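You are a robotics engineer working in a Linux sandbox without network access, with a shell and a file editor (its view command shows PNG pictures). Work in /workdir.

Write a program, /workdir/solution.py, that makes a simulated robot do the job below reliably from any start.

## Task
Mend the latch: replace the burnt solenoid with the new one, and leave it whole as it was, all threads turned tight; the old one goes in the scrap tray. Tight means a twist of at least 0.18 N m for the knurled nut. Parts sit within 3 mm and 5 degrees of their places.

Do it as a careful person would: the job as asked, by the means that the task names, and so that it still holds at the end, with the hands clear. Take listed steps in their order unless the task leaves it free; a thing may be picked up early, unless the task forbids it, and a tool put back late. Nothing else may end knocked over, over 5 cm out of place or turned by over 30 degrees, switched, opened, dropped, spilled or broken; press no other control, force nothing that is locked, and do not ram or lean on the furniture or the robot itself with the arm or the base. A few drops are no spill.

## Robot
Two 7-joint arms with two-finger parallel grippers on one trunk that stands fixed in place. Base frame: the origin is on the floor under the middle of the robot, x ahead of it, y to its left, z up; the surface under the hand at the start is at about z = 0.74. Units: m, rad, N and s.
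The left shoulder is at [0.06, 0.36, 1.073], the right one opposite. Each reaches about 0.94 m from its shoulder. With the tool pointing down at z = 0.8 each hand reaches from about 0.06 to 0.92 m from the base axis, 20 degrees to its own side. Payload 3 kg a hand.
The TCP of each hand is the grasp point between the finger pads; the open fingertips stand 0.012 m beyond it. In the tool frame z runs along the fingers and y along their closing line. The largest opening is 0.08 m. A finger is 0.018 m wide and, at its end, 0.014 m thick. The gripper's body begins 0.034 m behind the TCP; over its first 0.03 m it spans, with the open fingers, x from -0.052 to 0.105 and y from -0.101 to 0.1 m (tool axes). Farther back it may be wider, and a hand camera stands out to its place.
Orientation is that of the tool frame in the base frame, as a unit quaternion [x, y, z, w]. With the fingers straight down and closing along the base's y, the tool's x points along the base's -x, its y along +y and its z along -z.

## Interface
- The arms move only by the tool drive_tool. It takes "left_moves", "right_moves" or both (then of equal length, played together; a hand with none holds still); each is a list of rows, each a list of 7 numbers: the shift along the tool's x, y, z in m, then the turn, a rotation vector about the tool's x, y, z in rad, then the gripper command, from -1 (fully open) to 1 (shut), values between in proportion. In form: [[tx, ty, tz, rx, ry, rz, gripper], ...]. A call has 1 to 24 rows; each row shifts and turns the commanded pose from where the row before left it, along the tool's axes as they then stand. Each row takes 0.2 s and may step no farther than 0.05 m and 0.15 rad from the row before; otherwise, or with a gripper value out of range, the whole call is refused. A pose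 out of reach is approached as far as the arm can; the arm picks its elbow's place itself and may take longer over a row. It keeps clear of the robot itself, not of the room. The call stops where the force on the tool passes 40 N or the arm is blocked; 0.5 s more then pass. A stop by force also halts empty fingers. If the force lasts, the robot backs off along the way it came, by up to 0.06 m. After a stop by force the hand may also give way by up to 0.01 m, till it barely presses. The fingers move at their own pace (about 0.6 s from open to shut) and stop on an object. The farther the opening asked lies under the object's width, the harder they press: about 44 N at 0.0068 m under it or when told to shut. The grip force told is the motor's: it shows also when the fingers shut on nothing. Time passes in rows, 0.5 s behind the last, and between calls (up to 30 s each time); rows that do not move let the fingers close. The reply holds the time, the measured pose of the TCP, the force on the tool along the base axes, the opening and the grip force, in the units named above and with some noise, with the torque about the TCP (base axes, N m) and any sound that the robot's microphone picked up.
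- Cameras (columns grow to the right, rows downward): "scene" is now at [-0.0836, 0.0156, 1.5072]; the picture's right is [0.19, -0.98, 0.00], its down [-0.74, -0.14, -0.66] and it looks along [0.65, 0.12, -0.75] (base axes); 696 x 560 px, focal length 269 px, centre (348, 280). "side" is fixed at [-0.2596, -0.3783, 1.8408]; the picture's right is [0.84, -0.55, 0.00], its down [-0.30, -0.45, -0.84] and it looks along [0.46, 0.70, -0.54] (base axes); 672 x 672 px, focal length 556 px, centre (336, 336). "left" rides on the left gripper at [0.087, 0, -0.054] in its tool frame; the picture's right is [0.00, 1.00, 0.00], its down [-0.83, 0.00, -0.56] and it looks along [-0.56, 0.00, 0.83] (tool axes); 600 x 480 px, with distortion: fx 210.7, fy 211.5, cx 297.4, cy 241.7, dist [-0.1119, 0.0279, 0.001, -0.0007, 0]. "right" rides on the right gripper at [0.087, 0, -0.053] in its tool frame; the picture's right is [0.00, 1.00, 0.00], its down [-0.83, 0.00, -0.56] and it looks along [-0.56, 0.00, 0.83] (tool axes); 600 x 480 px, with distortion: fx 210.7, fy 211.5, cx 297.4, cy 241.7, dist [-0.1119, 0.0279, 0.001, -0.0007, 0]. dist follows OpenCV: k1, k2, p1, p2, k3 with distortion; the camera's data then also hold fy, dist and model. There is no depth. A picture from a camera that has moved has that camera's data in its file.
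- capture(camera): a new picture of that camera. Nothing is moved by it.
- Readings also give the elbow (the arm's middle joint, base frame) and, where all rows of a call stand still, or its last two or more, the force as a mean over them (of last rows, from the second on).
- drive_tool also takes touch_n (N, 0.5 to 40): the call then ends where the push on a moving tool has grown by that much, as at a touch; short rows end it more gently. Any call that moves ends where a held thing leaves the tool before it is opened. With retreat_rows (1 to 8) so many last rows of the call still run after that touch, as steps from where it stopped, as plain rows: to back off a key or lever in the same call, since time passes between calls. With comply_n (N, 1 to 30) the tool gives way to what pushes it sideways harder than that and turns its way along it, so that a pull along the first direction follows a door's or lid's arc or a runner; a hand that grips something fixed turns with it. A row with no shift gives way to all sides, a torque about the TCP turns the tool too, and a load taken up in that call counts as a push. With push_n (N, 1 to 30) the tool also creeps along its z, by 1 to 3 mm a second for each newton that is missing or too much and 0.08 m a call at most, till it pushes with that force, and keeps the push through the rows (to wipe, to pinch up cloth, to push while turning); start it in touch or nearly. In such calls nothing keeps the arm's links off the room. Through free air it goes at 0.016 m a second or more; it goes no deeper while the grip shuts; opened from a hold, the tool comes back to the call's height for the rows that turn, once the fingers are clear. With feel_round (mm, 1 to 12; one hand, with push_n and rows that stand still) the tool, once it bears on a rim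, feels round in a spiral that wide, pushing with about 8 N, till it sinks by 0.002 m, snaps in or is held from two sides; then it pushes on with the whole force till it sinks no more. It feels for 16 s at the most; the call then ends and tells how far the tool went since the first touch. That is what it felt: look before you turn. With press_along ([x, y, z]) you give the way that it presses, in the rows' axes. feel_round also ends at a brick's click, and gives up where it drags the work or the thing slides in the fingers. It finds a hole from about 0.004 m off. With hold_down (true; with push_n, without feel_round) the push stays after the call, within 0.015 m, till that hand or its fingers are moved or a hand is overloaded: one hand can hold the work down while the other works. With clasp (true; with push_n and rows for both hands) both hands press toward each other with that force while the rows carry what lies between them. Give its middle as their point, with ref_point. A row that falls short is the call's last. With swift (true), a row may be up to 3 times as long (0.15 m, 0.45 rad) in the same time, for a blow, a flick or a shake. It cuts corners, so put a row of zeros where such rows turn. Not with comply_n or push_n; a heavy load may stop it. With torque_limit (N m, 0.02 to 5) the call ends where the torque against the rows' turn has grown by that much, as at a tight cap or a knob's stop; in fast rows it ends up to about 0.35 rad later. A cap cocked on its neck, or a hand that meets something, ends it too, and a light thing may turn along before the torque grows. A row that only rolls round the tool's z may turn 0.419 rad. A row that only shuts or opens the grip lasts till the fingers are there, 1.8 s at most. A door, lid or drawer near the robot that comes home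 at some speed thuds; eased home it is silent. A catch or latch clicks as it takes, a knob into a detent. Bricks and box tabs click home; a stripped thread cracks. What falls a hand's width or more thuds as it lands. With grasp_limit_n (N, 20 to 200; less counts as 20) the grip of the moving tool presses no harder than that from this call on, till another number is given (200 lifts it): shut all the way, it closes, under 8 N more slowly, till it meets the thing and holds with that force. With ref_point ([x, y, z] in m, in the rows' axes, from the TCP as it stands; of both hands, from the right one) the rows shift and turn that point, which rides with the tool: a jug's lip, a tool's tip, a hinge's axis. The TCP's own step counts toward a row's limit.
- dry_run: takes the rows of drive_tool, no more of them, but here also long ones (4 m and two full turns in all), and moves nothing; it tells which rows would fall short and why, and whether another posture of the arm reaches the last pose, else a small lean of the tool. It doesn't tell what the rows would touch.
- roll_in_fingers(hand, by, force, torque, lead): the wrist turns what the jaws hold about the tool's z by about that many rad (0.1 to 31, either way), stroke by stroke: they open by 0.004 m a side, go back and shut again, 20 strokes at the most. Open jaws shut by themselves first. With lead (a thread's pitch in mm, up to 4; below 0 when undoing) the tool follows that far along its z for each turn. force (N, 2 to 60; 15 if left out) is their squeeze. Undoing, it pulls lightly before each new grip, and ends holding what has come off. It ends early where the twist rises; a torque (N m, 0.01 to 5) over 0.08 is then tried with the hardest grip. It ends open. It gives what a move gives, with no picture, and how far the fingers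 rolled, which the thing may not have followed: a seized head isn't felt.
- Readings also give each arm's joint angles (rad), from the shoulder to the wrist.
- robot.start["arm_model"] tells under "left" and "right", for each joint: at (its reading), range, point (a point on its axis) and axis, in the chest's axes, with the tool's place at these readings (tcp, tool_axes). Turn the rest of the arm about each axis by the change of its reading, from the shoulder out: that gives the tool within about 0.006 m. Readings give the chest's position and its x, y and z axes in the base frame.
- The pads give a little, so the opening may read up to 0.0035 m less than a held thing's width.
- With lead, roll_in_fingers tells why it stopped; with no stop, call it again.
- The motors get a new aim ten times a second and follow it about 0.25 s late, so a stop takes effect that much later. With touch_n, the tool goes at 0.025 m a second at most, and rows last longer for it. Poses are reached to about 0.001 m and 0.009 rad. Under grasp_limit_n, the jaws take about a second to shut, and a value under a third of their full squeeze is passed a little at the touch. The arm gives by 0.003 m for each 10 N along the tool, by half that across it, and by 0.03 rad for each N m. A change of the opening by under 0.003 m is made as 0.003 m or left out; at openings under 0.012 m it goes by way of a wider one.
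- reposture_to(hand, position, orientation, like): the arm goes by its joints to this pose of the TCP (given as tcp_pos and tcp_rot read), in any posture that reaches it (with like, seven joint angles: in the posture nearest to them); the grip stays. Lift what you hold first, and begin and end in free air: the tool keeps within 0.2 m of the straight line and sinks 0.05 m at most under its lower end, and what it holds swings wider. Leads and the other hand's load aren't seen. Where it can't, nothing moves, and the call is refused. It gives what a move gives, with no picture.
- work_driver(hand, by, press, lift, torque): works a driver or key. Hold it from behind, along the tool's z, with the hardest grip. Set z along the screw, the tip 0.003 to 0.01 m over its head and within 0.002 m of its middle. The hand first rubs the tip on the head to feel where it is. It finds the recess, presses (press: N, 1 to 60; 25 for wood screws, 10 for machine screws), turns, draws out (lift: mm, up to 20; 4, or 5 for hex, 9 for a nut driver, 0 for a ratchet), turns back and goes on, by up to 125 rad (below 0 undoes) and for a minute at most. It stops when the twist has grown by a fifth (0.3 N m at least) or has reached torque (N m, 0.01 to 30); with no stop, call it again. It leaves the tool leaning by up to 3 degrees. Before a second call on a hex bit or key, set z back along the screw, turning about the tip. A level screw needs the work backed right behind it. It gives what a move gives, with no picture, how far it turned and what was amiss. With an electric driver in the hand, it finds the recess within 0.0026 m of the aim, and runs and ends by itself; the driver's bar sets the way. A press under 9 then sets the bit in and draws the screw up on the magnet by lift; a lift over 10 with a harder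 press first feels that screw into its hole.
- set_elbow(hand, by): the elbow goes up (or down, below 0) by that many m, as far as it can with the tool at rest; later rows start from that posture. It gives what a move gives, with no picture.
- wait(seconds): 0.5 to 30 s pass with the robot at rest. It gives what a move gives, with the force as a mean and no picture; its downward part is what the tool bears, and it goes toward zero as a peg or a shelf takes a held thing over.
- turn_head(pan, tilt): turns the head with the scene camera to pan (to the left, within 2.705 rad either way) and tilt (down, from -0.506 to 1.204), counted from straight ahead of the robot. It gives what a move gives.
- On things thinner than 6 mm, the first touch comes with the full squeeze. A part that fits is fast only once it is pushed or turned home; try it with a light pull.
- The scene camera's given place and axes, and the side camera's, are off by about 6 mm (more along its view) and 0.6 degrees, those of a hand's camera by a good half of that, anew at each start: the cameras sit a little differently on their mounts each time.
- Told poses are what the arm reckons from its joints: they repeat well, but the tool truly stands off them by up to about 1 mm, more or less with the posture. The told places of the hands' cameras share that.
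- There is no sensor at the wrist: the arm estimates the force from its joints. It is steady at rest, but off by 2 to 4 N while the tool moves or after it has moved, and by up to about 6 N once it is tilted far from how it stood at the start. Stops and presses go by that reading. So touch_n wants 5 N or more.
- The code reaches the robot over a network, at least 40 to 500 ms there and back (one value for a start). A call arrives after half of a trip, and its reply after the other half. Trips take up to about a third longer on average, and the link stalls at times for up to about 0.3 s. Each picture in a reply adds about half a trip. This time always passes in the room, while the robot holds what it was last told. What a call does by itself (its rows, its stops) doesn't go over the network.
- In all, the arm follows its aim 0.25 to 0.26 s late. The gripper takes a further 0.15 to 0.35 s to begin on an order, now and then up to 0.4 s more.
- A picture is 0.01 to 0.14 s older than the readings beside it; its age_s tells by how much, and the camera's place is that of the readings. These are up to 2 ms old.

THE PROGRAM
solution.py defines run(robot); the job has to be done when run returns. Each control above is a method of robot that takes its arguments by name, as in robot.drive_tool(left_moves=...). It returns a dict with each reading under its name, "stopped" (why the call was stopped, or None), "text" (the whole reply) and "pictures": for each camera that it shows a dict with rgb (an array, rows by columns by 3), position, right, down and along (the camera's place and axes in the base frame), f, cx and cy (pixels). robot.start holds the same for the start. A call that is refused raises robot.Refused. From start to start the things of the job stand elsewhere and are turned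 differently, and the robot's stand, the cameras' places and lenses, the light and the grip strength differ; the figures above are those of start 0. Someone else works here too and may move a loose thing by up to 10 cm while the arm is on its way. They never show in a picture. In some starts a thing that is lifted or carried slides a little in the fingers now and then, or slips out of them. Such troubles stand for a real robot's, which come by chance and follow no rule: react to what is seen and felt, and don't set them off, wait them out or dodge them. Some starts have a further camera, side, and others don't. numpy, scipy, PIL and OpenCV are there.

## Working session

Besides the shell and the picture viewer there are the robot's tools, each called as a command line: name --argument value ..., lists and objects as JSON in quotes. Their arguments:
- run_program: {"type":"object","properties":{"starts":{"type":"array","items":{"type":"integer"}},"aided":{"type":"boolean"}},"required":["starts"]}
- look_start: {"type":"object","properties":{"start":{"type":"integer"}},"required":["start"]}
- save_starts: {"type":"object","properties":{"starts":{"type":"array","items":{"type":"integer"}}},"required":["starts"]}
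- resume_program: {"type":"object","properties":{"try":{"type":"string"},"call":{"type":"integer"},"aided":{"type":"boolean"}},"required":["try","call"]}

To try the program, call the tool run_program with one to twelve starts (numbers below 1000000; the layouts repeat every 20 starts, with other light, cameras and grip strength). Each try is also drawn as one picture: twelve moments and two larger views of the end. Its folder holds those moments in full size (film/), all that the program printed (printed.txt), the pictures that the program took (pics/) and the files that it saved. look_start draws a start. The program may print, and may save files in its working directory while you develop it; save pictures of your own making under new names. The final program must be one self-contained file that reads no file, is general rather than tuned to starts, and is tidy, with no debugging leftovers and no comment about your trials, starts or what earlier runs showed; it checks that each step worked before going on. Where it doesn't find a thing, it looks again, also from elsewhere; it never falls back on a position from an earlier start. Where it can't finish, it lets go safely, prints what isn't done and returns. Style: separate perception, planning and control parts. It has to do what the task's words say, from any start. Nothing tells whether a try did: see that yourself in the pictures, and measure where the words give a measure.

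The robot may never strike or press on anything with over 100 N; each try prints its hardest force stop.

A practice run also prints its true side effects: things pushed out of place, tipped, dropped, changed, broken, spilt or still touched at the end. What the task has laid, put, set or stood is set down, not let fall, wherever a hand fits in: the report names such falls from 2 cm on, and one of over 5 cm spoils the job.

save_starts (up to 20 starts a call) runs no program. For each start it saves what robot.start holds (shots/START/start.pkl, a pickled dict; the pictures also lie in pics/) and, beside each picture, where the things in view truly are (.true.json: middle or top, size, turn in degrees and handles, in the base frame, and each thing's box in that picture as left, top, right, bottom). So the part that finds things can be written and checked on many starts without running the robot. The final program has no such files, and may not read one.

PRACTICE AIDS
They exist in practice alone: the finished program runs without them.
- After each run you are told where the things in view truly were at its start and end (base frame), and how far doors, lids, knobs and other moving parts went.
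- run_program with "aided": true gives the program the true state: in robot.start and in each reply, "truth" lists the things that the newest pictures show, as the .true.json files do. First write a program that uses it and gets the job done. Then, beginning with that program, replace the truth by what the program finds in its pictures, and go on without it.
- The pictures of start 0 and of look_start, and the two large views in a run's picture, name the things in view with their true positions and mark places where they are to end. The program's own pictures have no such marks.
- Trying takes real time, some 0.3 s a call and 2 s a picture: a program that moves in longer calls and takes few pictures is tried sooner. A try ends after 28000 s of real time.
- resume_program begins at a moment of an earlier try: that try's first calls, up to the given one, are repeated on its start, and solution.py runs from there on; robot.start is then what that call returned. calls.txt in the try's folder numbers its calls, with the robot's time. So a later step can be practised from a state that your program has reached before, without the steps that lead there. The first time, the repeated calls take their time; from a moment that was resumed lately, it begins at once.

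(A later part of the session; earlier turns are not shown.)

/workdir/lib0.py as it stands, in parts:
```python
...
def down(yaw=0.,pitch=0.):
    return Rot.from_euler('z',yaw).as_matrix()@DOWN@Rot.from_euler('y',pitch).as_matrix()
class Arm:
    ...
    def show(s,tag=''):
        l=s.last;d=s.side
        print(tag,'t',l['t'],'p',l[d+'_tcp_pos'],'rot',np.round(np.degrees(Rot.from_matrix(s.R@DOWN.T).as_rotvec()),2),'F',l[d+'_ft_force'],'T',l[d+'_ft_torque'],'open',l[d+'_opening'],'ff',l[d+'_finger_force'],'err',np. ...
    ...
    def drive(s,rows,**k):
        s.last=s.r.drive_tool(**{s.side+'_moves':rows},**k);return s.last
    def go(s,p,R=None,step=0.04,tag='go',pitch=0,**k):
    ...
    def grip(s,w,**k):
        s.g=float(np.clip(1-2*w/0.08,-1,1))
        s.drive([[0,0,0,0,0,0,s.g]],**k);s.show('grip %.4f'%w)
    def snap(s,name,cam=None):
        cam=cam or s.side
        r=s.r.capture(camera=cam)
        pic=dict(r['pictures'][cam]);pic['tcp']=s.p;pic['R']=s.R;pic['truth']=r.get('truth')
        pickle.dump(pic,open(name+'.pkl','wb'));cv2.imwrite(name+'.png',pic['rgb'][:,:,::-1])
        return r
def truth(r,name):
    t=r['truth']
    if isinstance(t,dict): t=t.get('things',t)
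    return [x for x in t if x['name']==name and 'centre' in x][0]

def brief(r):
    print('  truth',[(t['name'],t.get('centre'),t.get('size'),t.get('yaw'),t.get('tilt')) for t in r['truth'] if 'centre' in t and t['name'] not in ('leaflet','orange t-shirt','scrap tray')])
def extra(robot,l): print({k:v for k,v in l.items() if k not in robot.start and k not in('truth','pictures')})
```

```bash
cd /workdir; python3 - <<'E'
import pickle
for n in ['cov4','n0','n1','n2','n3']:
    p=pickle.load(open(f'runs/009_start3/{n}.pkl','rb'));print(n,p['tcp'],[t['centre'] for t in p['truth'] if t['name']=='solenoid'])
E
cat > body.py <<'E'
def need(c,m):
    if not c: raise SystemExit(m)
def feel(R,robot,tag,mm=3,push=10):
    R.drive([[0,0,0,0,0,0,R.g]]*4,push_n=push,feel_round=mm);R.show(tag);extra(robot,R.last);brief(R.last);print('   ',R.last['stopped']);R.cp,R.cR=R.p,R.R
def run(robot):
    R=Arm(robot,'right');L=Arm(robot,'left')
    c=np.array([0.3983,0.051,0])
    R.go(c+[0,0,0.82],90)
    R.go(c+[0,0,0.777],90)
    R.grip(0,grasp_limit_n=30)
    R.go(c+[0,0,0.825],90,step=0.003)
    need(not R.last['stopped'],'cover')
    R.go([0.62,-0.15,0.825],90)
    R.go([0.62,-0.15,0.775],90)
    R.go([0.62,-0.15,0.755],90,touch_n=6)
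    R.grip(0.08)
    R.go([0.62,-0.15,0.83],90)
    R.go(c+[0.0,-0.038,0.82],90);R.grip(0.042)
    R.go(c+[0.0,-0.038,0.777],90)
    R.grip(0,grasp_limit_n=40)
    R.go(c+[0.0,-0.038,0.81],90,step=0.01)
    R.go([0.522,0.1,0.81],113)
    R.go([0.522,0.1,0.775],113)
    R.go([0.522,0.1,0.76],113,touch_n=6)
    R.grip(0.04)
    R.go([0.522,0.1,0.83],90)
    for z in (0.83,0.83,0.79,0.764):
        t=truth(R.snap('x'),'solenoid');Y=t['yaw']-180;print(t)
        a=np.radians(t['yaw']);s=np.array(t['centre'])*[1,1,0]+0.006*np.array([np.cos(a),np.sin(a),0])
        R.go(s+[0,0,z],Y);R.snap('n%d'%(z*1000))
        if z==0.79:
            R.go(s+[0,0,0.80]+down(np.radians(Y))@[-0.07,0,0],Y);R.snap('n1');R.go(s+[0,0,z],Y)
    R.grip(0,grasp_limit_n=40);R.snap('n4');need(R.last['right_opening']>0.02,'empty')
    R.go(s+[0,0,0.80],Y,step=0.01);R.snap('n5')
    R.go([0.398,-0.1,0.81],45)
    R.go(c+[0,-0.038,0.81],90);R.snap('n6')
    R.go(c+[0,-0.038,0.787],90);R.snap('n7')
    for dx,dy in [(1.5,1.5),(-1,-2),(2,0),(0,0)]:
        q=c+[dx/1000,-0.038+dy/1000,0]
        R.go([*R.cp[:2],0.787],90,tag='up');R.go(q+[0,0,0.787],90,tag='side')
        R.go(q+[0,0,0.772],90,touch_n=6,tag=f'TRY {dx} {dy}');brief(R.last)
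        feel(R,robot,'FEEL')
    need(R.p[2]<0.779,'not seated')
    R.snap('n8');R.grip(0.04)
    R.go(c+[0,-0.038,0.82],90);r=R.snap('n9');brief(r)
    R.grip(0.08)
    for z in (0.83,0.83,0.80,0.764):
        t=truth(R.snap('x'),'latch cover');s=np.array(t['centre'])*[1,1,0];Y=t['yaw']+180;R.go(s+[0,0,z],Y);R.snap('c%d'%(z*1000))
    R.grip(0,grasp_limit_n=30);need(R.last['right_opening']>0.04,'empty');R.snap('c00')
    R.go(s+[0,0,0.825],Y,step=0.01);R.go(c+[0,0,0.825],90);r=R.snap('c0');brief(r)
    for dx,dy in [(0,0),(1.5,0),(-1.5,0),(0,1.5),(0,-1.5),(0,0)]:
        q=c+[dx/1000,dy/1000,0]
        R.go([*R.cp[:2],0.795],tag='up',step=0.005);R.go(q+[0,0,0.795],90,tag='side')
        R.go(q+[0,0,0.772],90,touch_n=6,tag=f'TRY {dx} {dy}');brief(R.last)
        if R.p[2]>0.779: feel(R,robot,'FEEL')
    need(R.p[2]<0.779,'not seated')
    R.grip(0.08);R.go(c+[0,0,0.83],90);r=R.snap('c1');brief(r)
    R.grip(0.045)
    for z in (0.83,0.83,0.79,0.7545):
        t=truth(R.snap('x'),'knurled nut');s=np.array(t['centre'])*[1,1,0];R.go(s+[0,0,z],90);R.snap('k%d'%(z*1000))
    R.grip(0,grasp_limit_n=30);R.snap('k1');need(R.last['right_opening']>0.02,'empty')
    R.go(s+[0,0,0.82],90);R.go(c+[0,0,0.82],90);R.snap('k2')
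    q=c+[0.0015,0.001,0]
    R.go(q+[0,0,0.815],90,tag='side')
    R.go(q+[0,0,0.797],90,touch_n=6,tag=f'TRY');brief(R.last)
    feel(R,robot,'FEEL',push=8);R.snap('k3')
E
cat lib0.py body.py > solution.py
```

```text
cov4 [ 0.6198 -0.1505  0.7636] [[0.387, -0.186, 0.752]]
n0 [ 0.3845 -0.179   0.8206] [[0.354, -0.142, 0.752]]
n1 [ 0.3989 -0.2476  0.821 ] [[0.354, -0.142, 0.752]]
n2 [ 0.3842 -0.1797  0.7906] [[0.354, -0.142, 0.752]]
n3 [ 0.3844 -0.1788  0.7644] [[0.354, -0.142, 0.752]]
```

resume_program --try "runs/005_start3" --call 35 --aided true

```text
start 3: the program ran to its end; ended at 434 s after 128 calls; force stops 0; side effects: latch nut is still touched; picture: runs/010_start3/film.png
truly, at the start (base frame, m): solenoid middle [0.387, -0.186, 0.752], turned 102.0 degrees; latch cover middle [0.398, 0.051, 0.769], turned -90.0 degrees; knurled nut middle [0.398, 0.051, 0.793], turned -90.0 degrees; scrap tray top [0.522, 0.1, 0.744], turned 23.0 degrees; scrap tray middle [0.522, 0.1, 0.752], turned 23.0 degrees; leaflet middle [0.804, 0.018, 0.873], turned -95.0 degrees; orange t-shirt middle [0.397, -0.456, 0.763], its own corners (two of the hem, then the upper outer ends) [[0.308, -0.476, 0.742], [0.378, -0.535, 0.755], [0.452, -0.544, 0.751], [0.362, -0.355, 0.741]], the middle of its top edge [0.504, -0.489, 0.754], 24% lying open
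truly, at the end (base frame, m): solenoid middle [0.398, 0.019, 0.765], turned -89.0 degrees; latch cover middle [0.398, 0.051, 0.769], turned -90.0 degrees; knurled nut middle [0.398, 0.051, 0.799], turned -179.0 degrees; burnt solenoid middle [0.52, 0.105, 0.756], turned -67.0 degrees; scrap tray top [0.523, 0.101, 0.744], turned 23.0 degrees; scrap tray middle [0.523, 0.101, 0.752], turned 23.0 degrees; leaflet middle [0.822, 0.021, 0.873], turned -92.0 degrees
] open 0.045 ff 0.1 err [-0.1 -0.3  0.1] stop 
go [ 0.519 -0.06   0.79 ] t 419.1 p [0.5187, -0.0605, 0.7901] rot [ 0.  0. 90.] F [1.3, -0.7, 0.3] T [0.16, 0.2, -0.02] open 0.045 ff 0.0 err [-0.3 -0.5  0.1] stop 
go [ 0.519  -0.06    0.7545] t 420.3 p [0.5189, -0.0602, 0.7546] rot [ 0.  0. 90.] F [0.7, -0.7, -0.7] T [0.15, 0.17, 0.08] open 0.045 ff 0.1 err [-0.1 -0.2  0.1] stop 
grip 0.0000 t 422.0 p [0.5188, -0.0602, 0.7546] rot [ 0.13 -0.13 90.  ] F [0.4, -0.4, -0.3] T [0.11, 0.14, 0.06] open 0.0248 ff 29.7 err [-0.2 -0.2  0.1] stop 
go [ 0.519 -0.06   0.82 ] t 423.1 p [0.5188, -0.0605, 0.8194] rot [ 0.13  0.13 90.  ] F [1.7, 0.9, -1.9] T [0.05, 0.21, -0.05] open 0.0248 ff 29.9 err [-0.2 -0.5 -0.6] stop 
go [0.3983 0.051  0.82  ] t 424.7 p [0.3988, 0.0511, 0.8197] rot [-0.13 -0.13 90.  ] F [1.5, -1.3, -1.4] T [0.26, 0.23, -0.01] open 0.0248 ff 29.7 err [ 0.5  0.1 -0.3] stop 
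side [0.3998 0.052  0.815 ] t 425.5 p [0.4003, 0.0515, 0.8149] rot [ 0.13 -0.13 90.  ] F [0.8, 0.3, -0.7] T [0.04, 0.18, 0.0] open 0.0248 ff 29.4 err [ 0.5 -0.5 -0.1] stop 
TRY [0.3998 0.052  0.797 ] t 426.8 p [0.4002, 0.0519, 0.808] rot [ 0.13 -0.13 90.  ] F [0.2, 0.5, 2.5] T [0.04, 0.2, 0.06] open 0.0248 ff 29.7 err [ 0.4 -0.1  0. ] stop stopped in row 1 (right hand): the force on the tool changed by as much as was asked; the 
  truth [('solenoid', [0.398, 0.019, 0.765], [0.052, 0.024, 0.024], -89.0, 0), ('latch cover', [0.398, 0.051, 0.769], [0.136, 0.052, 0.032], -90.0, 0), ('knurled nut', [0.4, 0.053, 0.802], [0.026, 0.026, 0.016], -178.0, 1), ('burnt solenoid', [0.52, 0.105, 0.756], [0.052, 0.024, 0.024], -67.0, 0)]
FEEL t 433.9 p [0.3981, 0.0506, 0.8052] rot [ 0.   -0.13 89.51] F [1.7, 1.0, 0.1] T [-0.06, 0.13, -0.05] open 0.0248 ff 29.1 err [-1.7 -1.4 -2.8] stop stopped in row 4 (right hand): it sank and bears again, or is held from two sides; the com
{'the right tool went since the first touch': [-0.0022, -0.0015, -0.0028], 'stopped in row 4 (right hand)': 'it sank and bears again, or is held from two sides; the commanded pose is now the measured one'}
  truth [('solenoid', [0.398, 0.019, 0.765], [0.052, 0.024, 0.024], -89.0, 0), ('latch cover', [0.398, 0.051, 0.769], [0.136, 0.052, 0.032], -90.0, 0), ('knurled nut', [0.398, 0.051, 0.799], [0.026, 0.026, 0.016], -179.0, 0), ('burnt solenoid', [0.52, 0.105, 0.756], [0.052, 0.024, 0.024], -67.0, 0)]
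    stopped in row 4 (right hand): it sank and bears again, or is held from two sides; the commanded pose is now the measured one
```

```bash
cd /workdir; f=runs/010_start3/printed.txt; grep -E "^(TRY|FEEL|    |\{)" $f | sed -E 's/\[0[^]]*\] t / t /; s/T \[[^]]*\]//; s/stop stopped in row 1 .right hand.:.*/TOUCH/; s/.size.*//; s/.left_mean force.: \[[^]]*\], //' | cut -c1-260; tail -1 runs/010_start3/calls.txt
```

```text
{'name': 'solenoid', 'centre': [0.387, -0.186, 0.752], 
{'name': 'solenoid', 'centre': [0.354, -0.142, 0.752], 
{'name': 'solenoid', 'centre': [0.354, -0.142, 0.752], 
{'name': 'solenoid', 'centre': [0.354, -0.142, 0.752], 
TRY 1.5 1.5  t 303.2 p [0.4009, 0.0141, 0.7834] rot [-0.25  0.25 89.35] F [-0.5, -3.1, 0.4]  open 0.0232 ff 37.6 err [ 1.1 -0.4  0. ] TOUCH
FEEL t 308.6 p [0.398, 0.0115, 0.7775] rot [-0.13  0.13 89.35] F [0.4, 0.1, 1.3]  open 0.0232 ff 38.3 err [-1.8 -3.  -5.9] stop stopped in row 4 (right hand): it sank and bears again, or is held from two sides; the com
{'the right tool went since the first touch': [-0.0027, -0.0025, -0.006], 'stopped in row 4 (right hand)': 'it sank and bears again, or is held from two sides; the commanded pose is now the measured one'}
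    stopped in row 4 (right hand): it sank and bears again, or is held from two sides; the commanded pose is now the measured one
TRY -1 -2  t 311.5 p [0.3977, 0.011, 0.7774] rot [-0.13  0.13 89.84] F [0.3, 0.3, 1.0]  open 0.0232 ff 37.8 err [0.4 0.  0. ] TOUCH
FEEL t 328.9 p [0.3977, 0.0113, 0.7775] rot [-0.76 -0.25 90.65] F [2.7, -0.3, 5.6]  open 0.0232 ff 37.9 err [0.4 0.3 0.1] stop 
{'the right tool went since the first touch': [-0.0001, 0.0002, 0.0001]}
    None
TRY 2 0  t 331.7 p [0.4005, 0.0131, 0.7833] rot [-0.13 -0.25 90.08] F [1.0, -1.0, -0.5]  open 0.0232 ff 38.2 err [0.2 0.1 0. ] TOUCH
FEEL t 336.2 p [0.3979, 0.0119, 0.7773] rot [ 0.13  0.13 90.16] F [-0.2, -0.8, 0.7]  open 0.0232 ff 37.3 err [-2.4 -1.1 -6. ] stop stopped in row 4 (right hand): it sank and bears again, or is held from two sides; the com
{'the right tool went since the first touch': [-0.0029, -0.0016, -0.0059], 'stopped in row 4 (right hand)': 'it sank and bears again, or is held from two sides; the commanded pose is now the measured one'}
    stopped in row 4 (right hand): it sank and bears again, or is held from two sides; the commanded pose is now the measured one
TRY 0 0  t 338.9 p [0.3977, 0.0119, 0.7806] rot [ 0.13  0.25 90.16] F [0.1, -3.0, -1.9]  open 0.0232 ff 38.2 err [-0.6 -1.1  0. ] TOUCH
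FEEL t 345.4 p [0.3983, 0.0111, 0.7773] rot [ 0.64 -0.51 90.65] F [-0.1, 1.1, 0.3]  open 0.0232 ff 37.6 err [ 0.  -1.9 -3.3] stop stopped in row 4 (right hand): it sank and bears again, or is held from two sides; the com
{'the right tool went since the first touch': [0.0, -0.0009, 0.0002], 'stopped in row 4 (right hand)': 'it sank and bears again, or is held from two sides; the commanded pose is now the measured one'}
    stopped in row 4 (right hand): it sank and bears again, or is held from two sides; the commanded pose is now the measured one
TRY 0 0  t 364.5 p [0.3987, 0.0506, 0.7776] rot [ 0.13  0.13 90.16] F [1.1, -0.7, 0.0]  open 0.0518 ff 30.6 err [ 0.4 -0.4  0. ] TOUCH
TRY 1.5 0  t 367.8 p [0.3999, 0.0501, 0.7893] rot [ 0.25  0.25 90.16] F [-0.8, 0.7, -0.9]  open 0.0518 ff 30.4 err [ 0.1 -0.9  0. ] TOUCH
FEEL t 370.6 p [0.3983, 0.0507, 0.7774] rot [-0.38  0.13 90.  ] F [-0.3, 0.2, 1.3]  open 0.0518 ff 30.1 err [ -1.5  -0.3 -11.9] stop stopped in row 4 (right hand): it sank and bears again, or is held from two sides; the com
{'the right tool went since the first touch': [-0.0011, 0.0001, -0.011], 'stopped in row 4 (right hand)': 'it sank and bears again, or is held from two sides; the commanded pose is now the measured one'}
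    stopped in row 4 (right hand): it sank and bears again, or is held from two sides; the commanded pose is now the measured one
TRY -1.5 0  t 374.4 p [0.3975, 0.0507, 0.7773] rot [ 0.13  0.13 90.16] F [1.1, 0.1, 0.9]  open 0.0518 ff 30.2 err [ 0.7 -0.3  0. ] TOUCH
TRY 0 1.5  t 377.7 p [0.399, 0.0527, 0.7891] rot [ 0.13  0.38 90.16] F [0.4, -0.7, -0.3]  open 0.0518 ff 29.9 err [0.7 0.2 0. ] TOUCH
FEEL t 381.6 p [0.3981, 0.0507, 0.7774] rot [ 0.13  0.13 90.16] F [0.5, -0.1, 0.3]  open 0.0518 ff 30.6 err [ -0.2  -1.8 -11.7] stop stopped in row 4 (right hand): it sank and bears again, or is held from two sides; the com
{'the right tool went since the first touch': [-0.0008, -0.0022, -0.0119], 'stopped in row 4 (right hand)': 'it sank and bears again, or is held from two sides; the commanded pose is now the measured one'}
    stopped in row 4 (right hand): it sank and bears again, or is held from two sides; the commanded pose is now the measured one
TRY 0 -1.5  t 385.1 p [0.3986, 0.0498, 0.785] rot [ 0.25  0.25 90.16] F [0.2, 1.0, -0.4]  open 0.0518 ff 30.8 err [0.3 0.3 0. ] TOUCH
FEEL t 402.7 p [0.3982, 0.0501, 0.7766] rot [ 0.13 -0.64 90.97] F [-6.2, -4.9, 9.6]  open 0.0518 ff 29.9 err [-0.1  0.6 -8.4] stop 
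{'the right tool went since the first touch': [-0.0004, 0.0005, -0.0008]}
    None
TRY 0 0  t 406.0 p [0.3988, 0.0521, 0.7885] rot [-0.13  0.13 92.59] F [0.6, 0.8, -0.6]  open 0.0518 ff 30.6 err [0.5 1.1 0. ] TOUCH
FEEL t 411.5 p [0.3978, 0.0503, 0.7766] rot [-0.25 -0.25 90.08] F [0.5, -0.7, 1.6]  open 0.0518 ff 29.5 err [ -0.5  -0.7 -11.9] stop stopped in row 4 (right hand): it sank and bears again, or is held from two sides; the com
{'the right tool went since the first touch': [-0.0013, -0.0021, -0.0119], 'stopped in row 4 (right hand)': 'it sank and bears again, or is held from two sides; the commanded pose is now the measured one'}
    stopped in row 4 (right hand): it sank and bears again, or is held from two sides; the commanded pose is now the measured one
TRY  t 426.8 p [0.4002, 0.0519, 0.808] rot [ 0.13 -0.13 90.  ] F [0.2, 0.5, 2.5]  open 0.0248 ff 29.7 err [ 0.4 -0.1  0. ] TOUCH
FEEL t 433.9 p [0.3981, 0.0506, 0.8052] rot [ 0.   -0.13 89.51] F [1.7, 1.0, 0.1]  open 0.0248 ff 29.1 err [-1.7 -1.4 -2.8] stop stopped in row 4 (right hand): it sank and bears again, or is held from two sides; the com
{'the right tool went since the first touch': [-0.0022, -0.0015, -0.0028], 'stopped in row 4 (right hand)': 'it sank and bears again, or is held from two sides; the commanded pose is now the measured one'}
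    stopped in row 4 (right hand): it sank and bears again, or is held from two sides; the commanded pose is now the measured one
163 434.0 s capture
```

```bash
cd /workdir; python3 - <<'E'
import pickle
for n in ['n830','n5','n6','n9','c830','c800','c764','c00','c0','c1','k830','k3']:
    p=pickle.load(open(f'runs/010_start3/{n}.pkl','rb'));print(n,p['tcp'],[t['centre'] for t in p['truth'] if t['name']=='leaflet'])
E
cat > body.py <<'E'
def need(c,m):
    if not c: raise SystemExit(m)
def feel(R,robot,tag,mm=3,push=10):
    R.drive([[0,0,0,0,0,0,R.g]]*4,push_n=push,feel_round=mm);R.show(tag);extra(robot,R.last);brief(R.last);print('   ',R.last['stopped']);R.cp,R.cR=R.p,R.R
def run(robot):
    R=Arm(robot,'right');L=Arm(robot,'left')
    c=np.array([0.3983,0.051,0])
    R.grip(0,grasp_limit_n=30)
    R.go(c+[0,0,0.83],270);R.go(c+[0,0,0.83],200);brief(R.last)
    q=c+[0.0015,0.001,0]
    R.go(q+[0,0,0.815],200,tag='side')
    R.go(q+[0,0,0.797],200,touch_n=6,tag=f'TRY');brief(R.last)
    feel(R,robot,'FEEL',push=8);R.snap('k3')
    for i in range(3):
        R.drive([[0,0,0,0,0,0.2,R.g]]*5,push_n=6,torque_limit=0.15);R.show('TURN');brief(R.last);extra(robot,R.last)
    R.drive([[0,0,0,0,0,0,R.g]]*4);R.show('REST');extra(robot,R.last)
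    R.drive([[0,0,-0.001,0,0,0,R.g]]*3+[[0,0,0,0,0,0,R.g]]*3);R.show('PULL');brief(R.last);extra(robot,R.last)
    R.drive([[0,0,0.001,0,0,0,R.g]]*3);R.show('BACK');brief(R.last)
    for i in range(4):
        R.last=robot.roll_in_fingers(hand='right',by=14,force=30,lead=1.0,torque=0.3)
        R.show('ROLL');extra(robot,R.last);print(R.last['stopped']);brief(R.snap('k3%d'%i))
        if R.last['stopped']: break
    print(R.last['text'])
E
cat lib0.py body.py > solution.py
```

```text
n830 [ 0.3519 -0.1351  0.8307] []
n5 [ 0.3514 -0.1349  0.8005] []
n6 [0.3982 0.0139 0.8095] [[0.804, 0.018, 0.873]]
n9 [0.3984 0.012  0.82  ] [[0.804, 0.018, 0.873]]
c830 [ 0.6439 -0.1548  0.8309] [[0.804, 0.018, 0.873]]
c800 [ 0.6442 -0.1538  0.8016] [[0.804, 0.018, 0.873]]
c764 [ 0.6442 -0.1552  0.7653] [[0.822, 0.021, 0.873]]
c00 [ 0.6439 -0.1549  0.7645] [[0.822, 0.021, 0.873]]
c0 [0.3986 0.0505 0.8248] [[0.822, 0.021, 0.873]]
c1 [0.398  0.0508 0.8297] [[0.822, 0.021, 0.873]]
k830 [ 0.5189 -0.0603  0.8301] [[0.822, 0.021, 0.873]]
k3 [0.3981 0.0506 0.8052] [[0.822, 0.021, 0.873]]
```

resume_program --try "runs/004_start3" --call 26 --aided true

```text
start 3: the program ran to its end; ended at 417 s after 19 calls; force stops 0; side effects: none; picture: runs/011_start3/film.png
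truly, at the start (base frame, m): solenoid middle [0.387, -0.186, 0.752], turned 102.0 degrees; latch cover middle [0.398, 0.051, 0.769], turned -90.0 degrees; knurled nut middle [0.398, 0.051, 0.793], turned -90.0 degrees; scrap tray top [0.522, 0.1, 0.744], turned 23.0 degrees; scrap tray middle [0.522, 0.1, 0.752], turned 23.0 degrees; leaflet middle [0.804, 0.018, 0.873], turned -95.0 degrees; orange t-shirt middle [0.397, -0.456, 0.763], its own corners (two of the hem, then the upper outer ends) [[0.308, -0.476, 0.742], [0.378, -0.535, 0.755], [0.452, -0.544, 0.751], [0.362, -0.355, 0.741]], the middle of its top edge [0.504, -0.489, 0.754], 24% lying open
truly, at the end (base frame, m): solenoid middle [0.387, -0.186, 0.752], turned 102.0 degrees; latch cover middle [0.398, 0.051, 0.769], turned -90.0 degrees; knurled nut middle [0.398, 0.051, 0.793], turned 80.0 degrees; scrap tray top [0.522, 0.1, 0.744], turned 23.0 degrees; scrap tray middle [0.522, 0.1, 0.752], turned 23.0 degrees; leaflet middle [0.804, 0.018, 0.873], turned -95.0 degrees
 -90.0, 0), ('knurled nut', [0.398, 0.051, 0.798], [0.026, 0.026, 0.016], -61.0, 0)]
ROLL t 315.8 p [0.3983, 0.0505, 0.8039] rot [ -0.83  -0.12 -54.92] F [-0.1, 0.8, -1.0] T [0.0, 0.11, -0.12] open 0.0387 ff 0.0 err [ 0.6 -0.2 -1.8] stop 
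{'left_mean force': [-0.97, -0.75, 1.05], 'right_mean force': [-0.42, 0.76, -1.3]}
None
  truth [('solenoid', [0.387, -0.186, 0.752], [0.052, 0.024, 0.024], 102.0, 0), ('latch cover', [0.398, 0.051, 0.769], [0.136, 0.052, 0.032], -90.0, 0), ('knurled nut', [0.398, 0.051, 0.796], [0.026, 0.026, 0.016], -143.0, 0)]
ROLL t 378.8 p [0.3981, 0.0507, 0.8033] rot [-0.12  0.35 43.07] F [1.5, 2.1, -0.4] T [-0.01, 0.23, -0.14] open 0.0387 ff 0.1 err [ 0.4  0.  -2.4] stop 
{'left_mean force': [-0.78, -1.21, 0.63], 'right_mean force': [1.28, 2.01, -0.43]}
None
  truth [('solenoid', [0.387, -0.186, 0.752], [0.052, 0.024, 0.024], 102.0, 0), ('latch cover', [0.398, 0.051, 0.769], [0.136, 0.052, 0.032], -90.0, 0), ('knurled nut', [0.398, 0.051, 0.794], [0.026, 0.026, 0.016], 136.0, 0)]
ROLL t 417.1 p [0.3985, 0.0512, 0.8023] rot [-0.58  0.7  35.27] F [1.2, 0.1, -1.0] T [0.06, 0.25, -0.09] open 0.0394 ff 0.0 err [ 0.8  0.5 -3.4] stop the twist at the wrist rose to the torque asked for
{'left_mean force': [-0.95, -0.86, 0.26], 'right_mean force': [1.05, 0.22, -1.0]}
the twist at the wrist rose to the torque asked for
  truth [('solenoid', [0.387, -0.186, 0.752], [0.052, 0.024, 0.024], 102.0, 0), ('latch cover', [0.398, 0.051, 0.769], [0.136, 0.052, 0.032], -90.0, 0), ('knurled nut', [0.398, 0.051, 0.793], [0.026, 0.026, 0.016], 80.0, 0)]
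t: 417.1
left_tcp_pos: [0.4499, 0.4197, 1.1001]
left_tcp_rot: [0.0, 1.0, 0.0, 0.0]
left_ft_force: [-1.0, -0.9, 0.3]
left_mean force: [-0.95, -0.86, 0.26]
left_ft_torque: [-0.04, -0.02, 0.27]
left_opening: 0.08
left_finger_force: 0.0
left_joint angles: [0.002, -0.499, -0.138, 2.491, -0.072, 1.147, -0.091]
left_elbow: [-0.0199, 0.371, 1.39]
right_tcp_pos: [0.3985, 0.0512, 0.8023]
right_tcp_rot: [-0.303, 0.953, -0.005, -0.006]
right_ft_force: [1.2, 0.1, -1.0]
right_mean force: [1.05, 0.22, -1.0]
right_ft_torque: [0.06, 0.25, -0.09]
right_opening: 0.0394
right_finger_force: 0.0
right_joint angles: [0.857, 0.443, 0.024, 2.26, -0.03, 0.454, 0.288]
right_elbow: [0.1961, -0.2001, 1.323]
chest position: [0.0001, -0.0001, 1.0729]
chest axes: [[1.0, 0.0, 0.0], [0.0, 1.0, 0.0], [0.0, 0.0, 1.0]]
head pan, tilt: [0.145, 0.878]
fingers rolled: 7.261
strokes: 5
stopped: the twist at the wrist rose to the torque asked for
```

```bash
cd /workdir; f=runs/011_start3/printed.txt; grep -vE "^(left|right|chest|head)" $f | sed -E "s/truth.*('knurled nut', [^)]*).*/\1/; s/.left_mean force.: \[[^]]*\], //" | cut -c1-260
```

```text
grip 0.0000 t 239.7 p [0.3986, 0.0516, 0.8111] rot [ -1.5   -0.12 -81.81] F [0.3, 0.5, -1.8] T [0.02, 0.01, -0.06] open 0.0248 ff 29.5 err [-0.1  0.  -0.1] stop 
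go [0.3983 0.051  0.83  ] t 240.7 p [0.3981, 0.0511, 0.8298] rot [  0.    -0.13 -89.68] F [1.1, 1.7, -1.5] T [-0.07, 0.16, -0.09] open 0.0248 ff 30.0 err [-0.2  0.1 -0.2] stop 
go [0.3983 0.051  0.83  ] t 243.0 p [0.3986, 0.0506, 0.8299] rot [  -0.     -0.   -159.49] F [0.2, 0.5, -0.8] T [0.1, 0.06, -0.12] open 0.0248 ff 29.3 err [ 0.3 -0.4 -0.1] stop 
  'knurled nut', [0.399, 0.051, 0.823], [0.026, 0.026, 0.016], 112.0, 1
side [0.3998 0.052  0.815 ] t 243.8 p [0.3994, 0.0514, 0.815] rot [  -0.     -0.   -159.61] F [-0.6, 0.9, 0.5] T [-0.04, -0.01, 0.11] open 0.0248 ff 29.2 err [-0.4 -0.6  0. ] stop 
TRY [0.3998 0.052  0.797 ] t 245.0 p [0.3996, 0.0515, 0.8085] rot [  -0.     -0.   -159.61] F [0.5, 0.3, 0.5] T [0.12, 0.05, 0.09] open 0.0248 ff 29.6 err [-0.2 -0.5  0. ] stop stopped in row 1 (right hand): the force on the tool changed by as much as was aske
  'knurled nut', [0.4, 0.052, 0.802], [0.026, 0.026, 0.016], 112.0, 1
FEEL t 252.4 p [0.3977, 0.0507, 0.8057] rot [   0.49   -0.98 -160.07] F [2.2, -0.5, -0.2] T [0.18, 0.27, 0.0] open 0.0248 ff 29.7 err [-2.1 -1.3 -2.8] stop stopped in row 4 (right hand): it sank and bears again, or is held from two sides; the com
{'right_mean force': [1.75, -0.07, 7.01], "right joints allow a turn about the tool's z of": [5.411, -1.745], 'the right tool went since the first touch': [-0.002, -0.0008, -0.0026], 'stopped in row 4 (right hand)': 'it sank and bears again, or is held from tw
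  'knurled nut', [0.398, 0.051, 0.799], [0.026, 0.026, 0.016], 111.0, 0
    stopped in row 4 (right hand): it sank and bears again, or is held from two sides; the commanded pose is now the measured one
TURN t 254.1 p [0.3977, 0.0512, 0.8055] rot [ -0.9    0.45 142.55] F [-0.5, -2.3, 5.2] T [0.11, 0.27, -0.05] open 0.0248 ff 29.7 err [ 0.   0.5 -0.2] stop 
  'knurled nut', [0.398, 0.051, 0.799], [0.026, 0.026, 0.016], 54.0, 0
{"right joints allow a turn about the tool's z of": [4.363, -2.793]}
TURN t 255.6 p [0.3982, 0.0516, 0.805] rot [-0.5   0.13 85.38] F [1.1, -1.6, 4.8] T [-0.08, 0.18, -0.1] open 0.0248 ff 29.7 err [ 0.5  0.9 -0.7] stop 
  'knurled nut', [0.398, 0.051, 0.799], [0.026, 0.026, 0.016], -3.0, 0
{"right joints allow a turn about the tool's z of": [3.316, -3.84]}
TURN t 257.8 p [0.3987, 0.0513, 0.8049] rot [-0.58 -0.46 28.24] F [0.8, -3.2, 5.3] T [0.2, 0.16, -0.03] open 0.0248 ff 29.7 err [ 1.   0.6 -0.8] stop 
  'knurled nut', [0.398, 0.051, 0.798], [0.026, 0.026, 0.016], -61.0, 0
{"right joints allow a turn about the tool's z of": [2.443, -4.712]}
REST t 259.2 p [0.3987, 0.0513, 0.8049] rot [-0.58 -0.46 28.24] F [0.8, -2.8, 5.4] T [0.18, 0.15, -0.03] open 0.0248 ff 29.4 err [ 1.   0.6 -0.8] stop 
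{'right_mean force': [0.74, -2.96, 5.34], "right joints allow a turn about the tool's z of": [2.443, -4.712]}
PULL t 261.0 p [0.3986, 0.0513, 0.8049] rot [-0.58 -0.46 28.24] F [3.4, -0.1, -1.1] T [0.2, 0.11, -0.04] open 0.0248 ff 30.1 err [ 0.9  0.6 -0.8] stop 
  'knurled nut', [0.398, 0.051, 0.798], [0.026, 0.026, 0.016], -61.0, 0
{'right_mean force': [3.38, -0.2, -1.26], "right joints allow a turn about the tool's z of": [2.443, -4.712]}
BACK t 262.1 p [0.3986, 0.0513, 0.8049] rot [-0.58 -0.46 28.24] F [2.3, -1.9, 3.6] T [0.2, 0.13, -0.04] open 0.0248 ff 29.6 err [ 0.9  0.6 -0.8] stop 
  'knurled nut', [0.398, 0.051, 0.798], [0.026, 0.026, 0.016], -61.0, 0
ROLL t 315.8 p [0.3983, 0.0505, 0.8039] rot [ -0.83  -0.12 -54.92] F [-0.1, 0.8, -1.0] T [0.0, 0.11, -0.12] open 0.0387 ff 0.0 err [ 0.6 -0.2 -1.8] stop 
{'right_mean force': [-0.42, 0.76, -1.3]}
None
  'knurled nut', [0.398, 0.051, 0.796], [0.026, 0.026, 0.016], -143.0, 0
ROLL t 378.8 p [0.3981, 0.0507, 0.8033] rot [-0.12  0.35 43.07] F [1.5, 2.1, -0.4] T [-0.01, 0.23, -0.14] open 0.0387 ff 0.1 err [ 0.4  0.  -2.4] stop 
{'right_mean force': [1.28, 2.01, -0.43]}
None
  'knurled nut', [0.398, 0.051, 0.794], [0.026, 0.026, 0.016], 136.0, 0
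ROLL t 417.1 p [0.3985, 0.0512, 0.8023] rot [-0.58  0.7  35.27] F [1.2, 0.1, -1.0] T [0.06, 0.25, -0.09] open 0.0394 ff 0.0 err [ 0.8  0.5 -3.4] stop the twist at the wrist rose to the torque asked for
{'right_mean force': [1.05, 0.22, -1.0]}
the twist at the wrist rose to the torque asked for
  'knurled nut', [0.398, 0.051, 0.793], [0.026, 0.026, 0.016], 80.0, 0
t: 417.1
fingers rolled: 7.261
strokes: 5
stopped: the twist at the wrist rose to the torque asked for
```

```bash
cd /workdir; cat > body.py <<'E'
def ny(r): 
    t=truth(r,'knurled nut');return t['yaw'],t['centre'][2]
def run(robot):
    R=Arm(robot,'right');L=Arm(robot,'left')
    c=np.array(truth(robot.start,'knurled nut')['centre'])*[1,1,0]+[0.0003,0,0]
    L.go([0.36,0.40,1.08],0)
    R.go(c+[0,0,0.86],90);R.grip(0.04);R.go(c+[0,0,0.7995],90);R.snap('a')
    def step(a,n):
        for i in range(n):
            R.drive([[0,0,0,0,0,a,R.g]]+[[0,0,0,0,0,0,R.g]]*2);print('  hand %.1f'%np.degrees(R.yaw),'nut',ny(R.last),'Tz',R.last['right_ft_torque'][2],R.last['right_finger_force'],R.last['stopped'],[k for k in R.last if 'sound' in k or 'hear' in k])
    R.grip(0,grasp_limit_n=200)
    print('loosen');step(0,2);step(-0.03,14);step(-0.3,2)
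    print('tighten');step(0.3,1);step(0.06,12)
    step(-0.4,3)
    for tq in (0.2,0.3,0.4):
        R.last=robot.roll_in_fingers(hand='right',by=6,force=30,lead=1.0,torque=tq)
        R.show('ROLL %.2f'%tq);print(R.last['fingers rolled'],ny(R.snap('x')))
    R.cp,R.cR=R.p,R.R;R.g=0.
    R.go(c+[0,0,0.7995],-40)
    mode=int(round(c[1]*100))
    if mode==5:
        R.go(c+[0,0,0.7995],90);R.grip(0);print('strip');step(0.04,25);print(R.last['text'][-300:]);return
    for k in range(12):
        R.grip(0,grasp_limit_n=40)
        R.drive([[0,0,0,0,0,-0.3927,R.g]]*12);R.show('TURN');z=R.p[2]
        R.drive([[0,0,-0.003,0,0,0,R.g]]+[[0,0,0,0,0,0,R.g]]);R.show('PULL');print(ny(R.last))
        if R.p[2]-z>0.002: break
        R.drive([[0,0,0.00225,0,0,0,R.g]]);R.g=0.05
        R.drive([[0,0,0,0,0,0,R.g]]+[[0,0,0,0,0,0.3927,R.g]]*12);R.show('BACK')
E
cat lib0.py body.py > solution.py
```

```text
(no output)
```

run_program --starts '[3,4,14]' --aided true

```text
start 3: the program ran to its end; ended at 126 s after 74 calls; force stops 0; side effects: latch nut is still touched; picture: runs/012_start3/film.png
truly, at the start (base frame, m): solenoid middle [0.387, -0.186, 0.752], turned 102.0 degrees; latch cover middle [0.398, 0.051, 0.769], turned -90.0 degrees; knurled nut middle [0.398, 0.051, 0.793], turned -90.0 degrees; scrap tray top [0.522, 0.1, 0.744], turned 23.0 degrees; scrap tray middle [0.522, 0.1, 0.752], turned 23.0 degrees; leaflet middle [0.804, 0.018, 0.873], turned -95.0 degrees; orange t-shirt middle [0.397, -0.456, 0.763], its own corners (two of the hem, then the upper outer ends) [[0.308, -0.476, 0.742], [0.378, -0.535, 0.755], [0.452, -0.544, 0.751], [0.362, -0.355, 0.741]], the middle of its top edge [0.504, -0.489, 0.754], 24% lying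 open
truly, at the end (base frame, m): solenoid middle [0.387, -0.186, 0.752], turned 102.0 degrees; latch cover middle [0.398, 0.051, 0.769], turned -90.0 degrees; knurled nut middle [0.398, 0.051, 0.793], turned -126.0 degrees; scrap tray top [0.522, 0.1, 0.744], turned 23.0 degrees; scrap tray middle [0.522, 0.1, 0.752], turned 23.0 degrees; leaflet middle [0.804, 0.018, 0.873], turned -95.0 degrees
0.06, -0.12] open 0.0384 ff 0.0 err [-0.2  0.3  1. ] stop the twist at the wrist rose to the torque asked for
0.017 (-109.0, 0.793)
ROLL 0.40 t 88.3 p [0.3986, 0.0515, 0.8007] rot [ 0.12 -0.24 46.77] F [0.1, 0.6, -0.1] T [-0.01, 0.09, -0.11] open 0.0384 ff 0.0 err [0.3 0.5 1.2] stop the twist at the wrist rose to the torque asked for
0.035 (-118.0, 0.793)
go [0.3983 0.051  0.7995] t 91.2 p [0.3989, 0.0506, 0.7996] rot [ -0.12   0.   -40.39] F [-1.0, -0.7, -1.3] T [0.09, -0.07, -0.07] open 0.0384 ff 0.0 err [ 0.6 -0.4  0.1] stop 
go [0.3983 0.051  0.7995] t 95.2 p [0.3987, 0.0508, 0.7995] rot [-0.13  0.   89.68] F [0.7, 0.8, -0.8] T [-0.06, 0.01, -0.24] open 0.0384 ff 0.1 err [ 0.4 -0.2  0. ] stop 
grip 0.0000 t 96.3 p [0.3981, 0.0505, 0.7992] rot [-0.25  0.   89.84] F [-0.3, 0.4, 0.4] T [0.05, 0.39, -0.2] open 0.0248 ff 38.1 err [-0.2 -0.5 -0.3] stop 
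strip
  hand 87.7 nut (-118.0, 0.793) Tz 0.1 37.6 None []
  hand 85.5 nut (-118.0, 0.793) Tz -0.04 38.4 None []
  hand 83.1 nut (-118.0, 0.793) Tz 0.01 38.1 None []
  hand 80.6 nut (-118.0, 0.793) Tz -0.14 37.6 None []
  hand 78.6 nut (-118.0, 0.793) Tz -0.07 37.7 None []
  hand 76.4 nut (-119.0, 0.793) Tz 0.1 37.7 None []
  hand 74.2 nut (-119.0, 0.793) Tz 0.13 37.7 None []
  hand 72.0 nut (-120.0, 0.793) Tz 0.12 38.1 None []
  hand 69.9 nut (-122.0, 0.793) Tz 0.15 37.9 None []
  hand 67.6 nut (-123.0, 0.793) Tz 0.29 37.8 None []
  hand 65.1 nut (-124.0, 0.793) Tz 0.36 38.3 None []
  hand 62.9 nut (-124.0, 0.793) Tz 0.2 37.6 None []
  hand 60.4 nut (-124.0, 0.793) Tz 0.13 38.3 None []
  hand 58.2 nut (-125.0, 0.793) Tz 0.02 38.5 None []
  hand 55.8 nut (-125.0, 0.793) Tz 0.19 37.7 None []
  hand 53.6 nut (-125.0, 0.793) Tz 0.18 38.2 None []
  hand 50.9 nut (-125.0, 0.793) Tz -0.07 37.6 None []
  hand 48.8 nut (-125.0, 0.793) Tz -0.02 38.1 None []
  hand 46.2 nut (-125.0, 0.793) Tz -0.21 37.7 None []
  hand 43.9 nut (-125.0, 0.793) Tz -0.03 37.9 None []
  hand 41.8 nut (-125.0, 0.793) Tz 0.12 37.8 None []
  hand 40.0 nut (-125.0, 0.793) Tz 0.25 38.4 None []
  hand 37.4 nut (-125.0, 0.793) Tz 0.19 37.4 None []
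  hand 35.6 nut (-126.0, 0.793) Tz 0.36 37.6 None []
  hand 33.2 nut (-126.0, 0.793) Tz 0.19 38.2 None []
s: [0.723, 0.452, 0.145, 2.267, -0.154, 0.428, 0.412]
right_elbow: [0.2111, -0.211, 1.3211]
right joints allow a turn about the tool's z of: [2.443, -4.712]
chest position: [0.0002, -0.0001, 1.0729]
chest axes: [[1.0, 0.0, -0.0001], [0.0, 1.0, 0.0], [0.0001, 0.0, 1.0]]
head pan, tilt: [0.145, 0.878]

start 4: the program ran to its end; ended at 224 s after 90 calls; force stops 0; side effects: latch nut is still touched; picture: runs/012_start4/film.png
truly, at the start (base frame, m): solenoid middle [0.595, -0.215, 0.752], turned -165.0 degrees; latch cover middle [0.498, 0.001, 0.769], turned -90.0 degrees; knurled nut middle [0.498, 0.001, 0.793], turned -90.0 degrees; scrap tray top [0.508, 0.16, 0.744], turned -6.0 degrees; leaflet middle [0.774, 0.021, 0.873], turned -80.0 degrees; scrap tray middle [0.508, 0.16, 0.752], turned -6.0 degrees; orange t-shirt middle [0.497, -0.506, 0.763], its own corners (two of the hem, then the upper outer ends) [[0.408, -0.526, 0.742], [0.478, -0.585, 0.755], [0.552, -0.594, 0.751], [0.462, -0.405, 0.741]], the middle of its top edge [0.604, -0.539, 0.754], 24% lying open
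truly, at the end (base frame, m): solenoid middle [0.595, -0.215, 0.752], turned -165.0 degrees; latch cover middle [0.498, 0.001, 0.769], turned -90.0 degrees; knurled nut middle [0.498, 0.002, 0.802], turned 155.0 degrees; scrap tray top [0.508, 0.16, 0.744], turned -6.0 degrees; scrap tray middle [0.508, 0.16, 0.752], turned -6.0 degrees; leaflet middle [0.774, 0.021, 0.873], turned -80.0 degrees
5, -0.05] open 0.0381 ff 0.1 err [0.4 0.2 4.9] stop 
grip 0.0000 t 184.3 p [0.498, 0.0011, 0.8049] rot [  0.     0.35 -40.13] F [1.2, -3.5, 0.9] T [-0.06, 0.29, -0.08] open 0.0242 ff 41.6 err [-0.3  0.1  5.4] stop 
TURN t 187.7 p [0.498, 0.0011, 0.8054] rot [  -0.     -0.14 -129.95] F [-1.3, -1.0, 0.9] T [-0.14, -0.11, 0.03] open 0.0242 ff 41.1 err [-0.3  0.1  5.9] stop 
PULL t 189.0 p [0.498, 0.0011, 0.8054] rot [  -0.     -0.   -129.84] F [-0.1, 0.5, -7.4] T [-0.08, -0.18, 0.04] open 0.0242 ff 39.9 err [-0.3  0.1  5.9] stop 
(65.0, 0.797)
BACK t 193.8 p [0.4987, 0.0016, 0.8052] rot [ -0.12   0.   -40.35] F [-0.8, -2.8, 0.1] T [0.16, -0.17, -0.18] open 0.0381 ff 0.1 err [0.4 0.6 5.7] stop 
grip 0.0000 t 195.3 p [0.4981, 0.001, 0.8049] rot [ -0.23   0.   -39.77] F [-2.4, -4.3, 0.6] T [0.12, -0.17, -0.21] open 0.0242 ff 40.8 err [-0.2  0.   5.4] stop 
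TURN t 198.7 p [0.4979, 0.0009, 0.8056] rot [   0.29    0.14 -129.54] F [-1.4, -3.7, 2.6] T [-0.17, -0.1, -0.07] open 0.0242 ff 40.9 err [-0.4 -0.1  6.1] stop 
PULL t 200.0 p [0.4979, 0.0009, 0.8056] rot [   0.14   -0.   -129.59] F [-0.3, -2.7, -4.9] T [-0.11, -0.13, -0.04] open 0.0242 ff 41.3 err [-0.4 -0.1  6.1] stop 
(-25.0, 0.798)
BACK t 205.5 p [0.4988, 0.0012, 0.8055] rot [  0.12   0.23 -40.39] F [-0.6, 0.0, -0.4] T [-0.04, 0.04, -0.15] open 0.0381 ff 0.1 err [0.5 0.2 6. ] stop 
grip 0.0000 t 207.0 p [0.4981, 0.001, 0.8055] rot [  0.     0.23 -39.88] F [-2.3, -2.5, 0.7] T [0.04, 0.16, -0.14] open 0.0242 ff 41.3 err [-0.2  0.   6. ] stop 
TURN t 210.3 p [0.498, 0.0009, 0.8065] rot [  -0.     -0.14 -129.59] F [-1.0, -2.1, 1.3] T [0.11, -0.07, -0.05] open 0.0242 ff 40.9 err [-0.3 -0.1  7. ] stop 
PULL t 211.6 p [0.498, 0.0009, 0.8065] rot [  -0.     -0.14 -129.79] F [-0.2, -3.8, -5.5] T [0.15, -0.13, -0.04] open 0.0242 ff 40.9 err [-0.3 -0.1  7. ] stop 
(-115.0, 0.799)
BACK t 217.1 p [0.4984, 0.0014, 0.8069] rot [  0.23   0.   -40.13] F [-1.1, -1.2, -0.1] T [0.01, -0.06, -0.08] open 0.0381 ff 0.2 err [0.1 0.4 7.4] stop 
grip 0.0000 t 218.7 p [0.4982, 0.001, 0.8068] rot [  0.12   0.12 -39.99] F [-1.8, -1.6, 0.2] T [-0.03, -0.15, -0.1] open 0.0242 ff 41.3 err [-0.1  0.   7.3] stop 
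TURN t 222.0 p [0.498, 0.0013, 0.807] rot [   0.29   -0.   -129.84] F [0.5, -0.8, -0.3] T [-0.08, 0.02, -0.17] open 0.0242 ff 40.6 err [-0.3  0.3  7.5] stop 
PULL t 223.3 p [0.4979, 0.0014, 0.8097] rot [   0.29   -0.   -129.95] F [-0.6, 0.0, -0.4] T [0.09, -0.07, -0.21] open 0.0242 ff 40.9 err [-0.4  0.4 10.2] stop 
(155.0, 0.802)

start 14: the program ran to its end; ended at 202 s after 95 calls; force stops 0; side effects: latch nut is still touched; picture: runs/012_start14/film.png
truly, at the start (base frame, m): solenoid middle [0.624, 0.02, 0.752], turned 111.0 degrees; latch cover middle [0.548, -0.049, 0.769], turned -90.0 degrees; knurled nut middle [0.548, -0.049, 0.793], turned -90.0 degrees; scrap tray top [0.568, 0.135, 0.744], turned -20.0 degrees; scrap tray middle [0.568, 0.135, 0.752], turned -20.0 degrees; leaflet middle [0.829, -0.134, 0.873], turned -83.0 degrees; orange t-shirt middle [0.547, -0.556, 0.763], its own corners (two of the hem, then the upper outer ends) [[0.458, -0.576, 0.742], [0.528, -0.635, 0.755], [0.602, -0.644, 0.751], [0.512, -0.455, 0.741]], the middle of its top edge [0.654, -0.589, 0.754], 24% lying open
truly, at the end (base frame, m): solenoid middle [0.624, 0.02, 0.752], turned 111.0 degrees; latch cover middle [0.548, -0.049, 0.769], turned -90.0 degrees; knurled nut middle [0.548, -0.049, 0.802], turned 65.0 degrees; scrap tray top [0.568, 0.135, 0.744], turned -20.0 degrees; scrap tray middle [0.568, 0.135, 0.752], turned -20.0 degrees; leaflet middle [0.829, -0.134, 0.873], turned -83.0 degrees
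.02] open 0.0382 ff 0.1 err [-0.4  0.4  4.3] stop 
grip 0.0000 t 166.4 p [0.5477, -0.0487, 0.8037] rot [ -0.23  -0.12 -40.24] F [0.5, -1.2, -0.1] T [0.03, -0.07, -0.03] open 0.0242 ff 40.4 err [-0.6  0.3  4.2] stop 
TURN t 169.5 p [0.548, -0.0488, 0.8045] rot [   0.14   -0.   -129.59] F [0.7, 1.0, 3.0] T [-0.1, -0.07, -0.19] open 0.0242 ff 39.6 err [-0.3  0.2  5. ] stop 
PULL t 170.7 p [0.548, -0.0488, 0.8046] rot [   0.14   -0.   -129.95] F [2.5, 1.6, -5.3] T [-0.05, -0.08, -0.18] open 0.0242 ff 40.2 err [-0.3  0.2  5.1] stop 
(-25.0, 0.798)
BACK t 175.5 p [0.5478, -0.0493, 0.8047] rot [  0.     0.23 -40.13] F [1.3, -0.6, 0.1] T [0.01, -0.17, -0.13] open 0.0382 ff 0.0 err [-0.5 -0.3  5.2] stop 
grip 0.0000 t 176.9 p [0.5483, -0.0492, 0.8048] rot [ -0.12   0.12 -39.88] F [2.9, 1.0, 0.1] T [0.01, -0.19, -0.06] open 0.0242 ff 40.7 err [ 0.  -0.2  5.3] stop 
TURN t 180.0 p [0.5478, -0.049, 0.8056] rot [   0.14   -0.   -129.95] F [1.7, -1.1, 3.4] T [0.03, -0.07, -0.15] open 0.0242 ff 39.6 err [-0.5  0.   6.1] stop 
PULL t 181.2 p [0.5478, -0.049, 0.8056] rot [   0.14   -0.   -129.84] F [3.2, 0.6, -5.2] T [0.05, -0.11, -0.15] open 0.0242 ff 40.1 err [-0.5  0.   6.1] stop 
(-115.0, 0.799)
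BACK t 185.9 p [0.5479, -0.0486, 0.8058] rot [  0.     0.   -40.39] F [0.9, -0.5, 0.0] T [-0.05, 0.01, -0.33] open 0.0382 ff 0.1 err [-0.4  0.4  6.3] stop 
grip 0.0000 t 187.2 p [0.5483, -0.0491, 0.8054] rot [  0.     0.   -40.13] F [0.8, -1.9, -0.2] T [0.15, 0.04, -0.29] open 0.0242 ff 40.3 err [ 0.  -0.1  5.9] stop 
TURN t 190.4 p [0.5478, -0.049, 0.8059] rot [  -0.      0.14 -129.95] F [0.1, 0.0, 0.6] T [0.0, -0.24, -0.05] open 0.0242 ff 39.6 err [-0.5  0.   6.4] stop 
PULL t 191.5 p [0.5478, -0.0493, 0.8078] rot [  -0.      0.14 -130.2 ] F [1.1, 0.3, -0.6] T [-0.14, -0.19, -0.03] open 0.0242 ff 39.7 err [-0.5 -0.3  8.3] stop 
(155.0, 0.801)
BACK t 196.2 p [0.548, -0.049, 0.8063] rot [ -0.23   0.12 -40.6 ] F [1.0, 0.8, -0.5] T [-0.07, 0.05, 0.07] open 0.0382 ff 0.1 err [-0.3  0.   6.8] stop 
grip 0.0000 t 197.6 p [0.548, -0.049, 0.8063] rot [ -0.23   0.   -40.24] F [1.2, 1.0, 0.0] T [-0.18, -0.02, 0.01] open 0.0242 ff 40.0 err [-0.3  0.   6.8] stop 
TURN t 200.7 p [0.5476, -0.0488, 0.8064] rot [  -0.14   -0.29 -129.95] F [2.0, 0.6, 0.2] T [-0.14, 0.05, 0.09] open 0.0242 ff 40.2 err [-0.7  0.2  6.9] stop 
PULL t 201.9 p [0.5476, -0.049, 0.8091] rot [  -0.     -0.29 -130.2 ] F [1.5, 0.4, 0.2] T [-0.15, -0.04, -0.14] open 0.0242 ff 40.1 err [-0.7  0.   9.6] stop 
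(65.0, 0.802)
```

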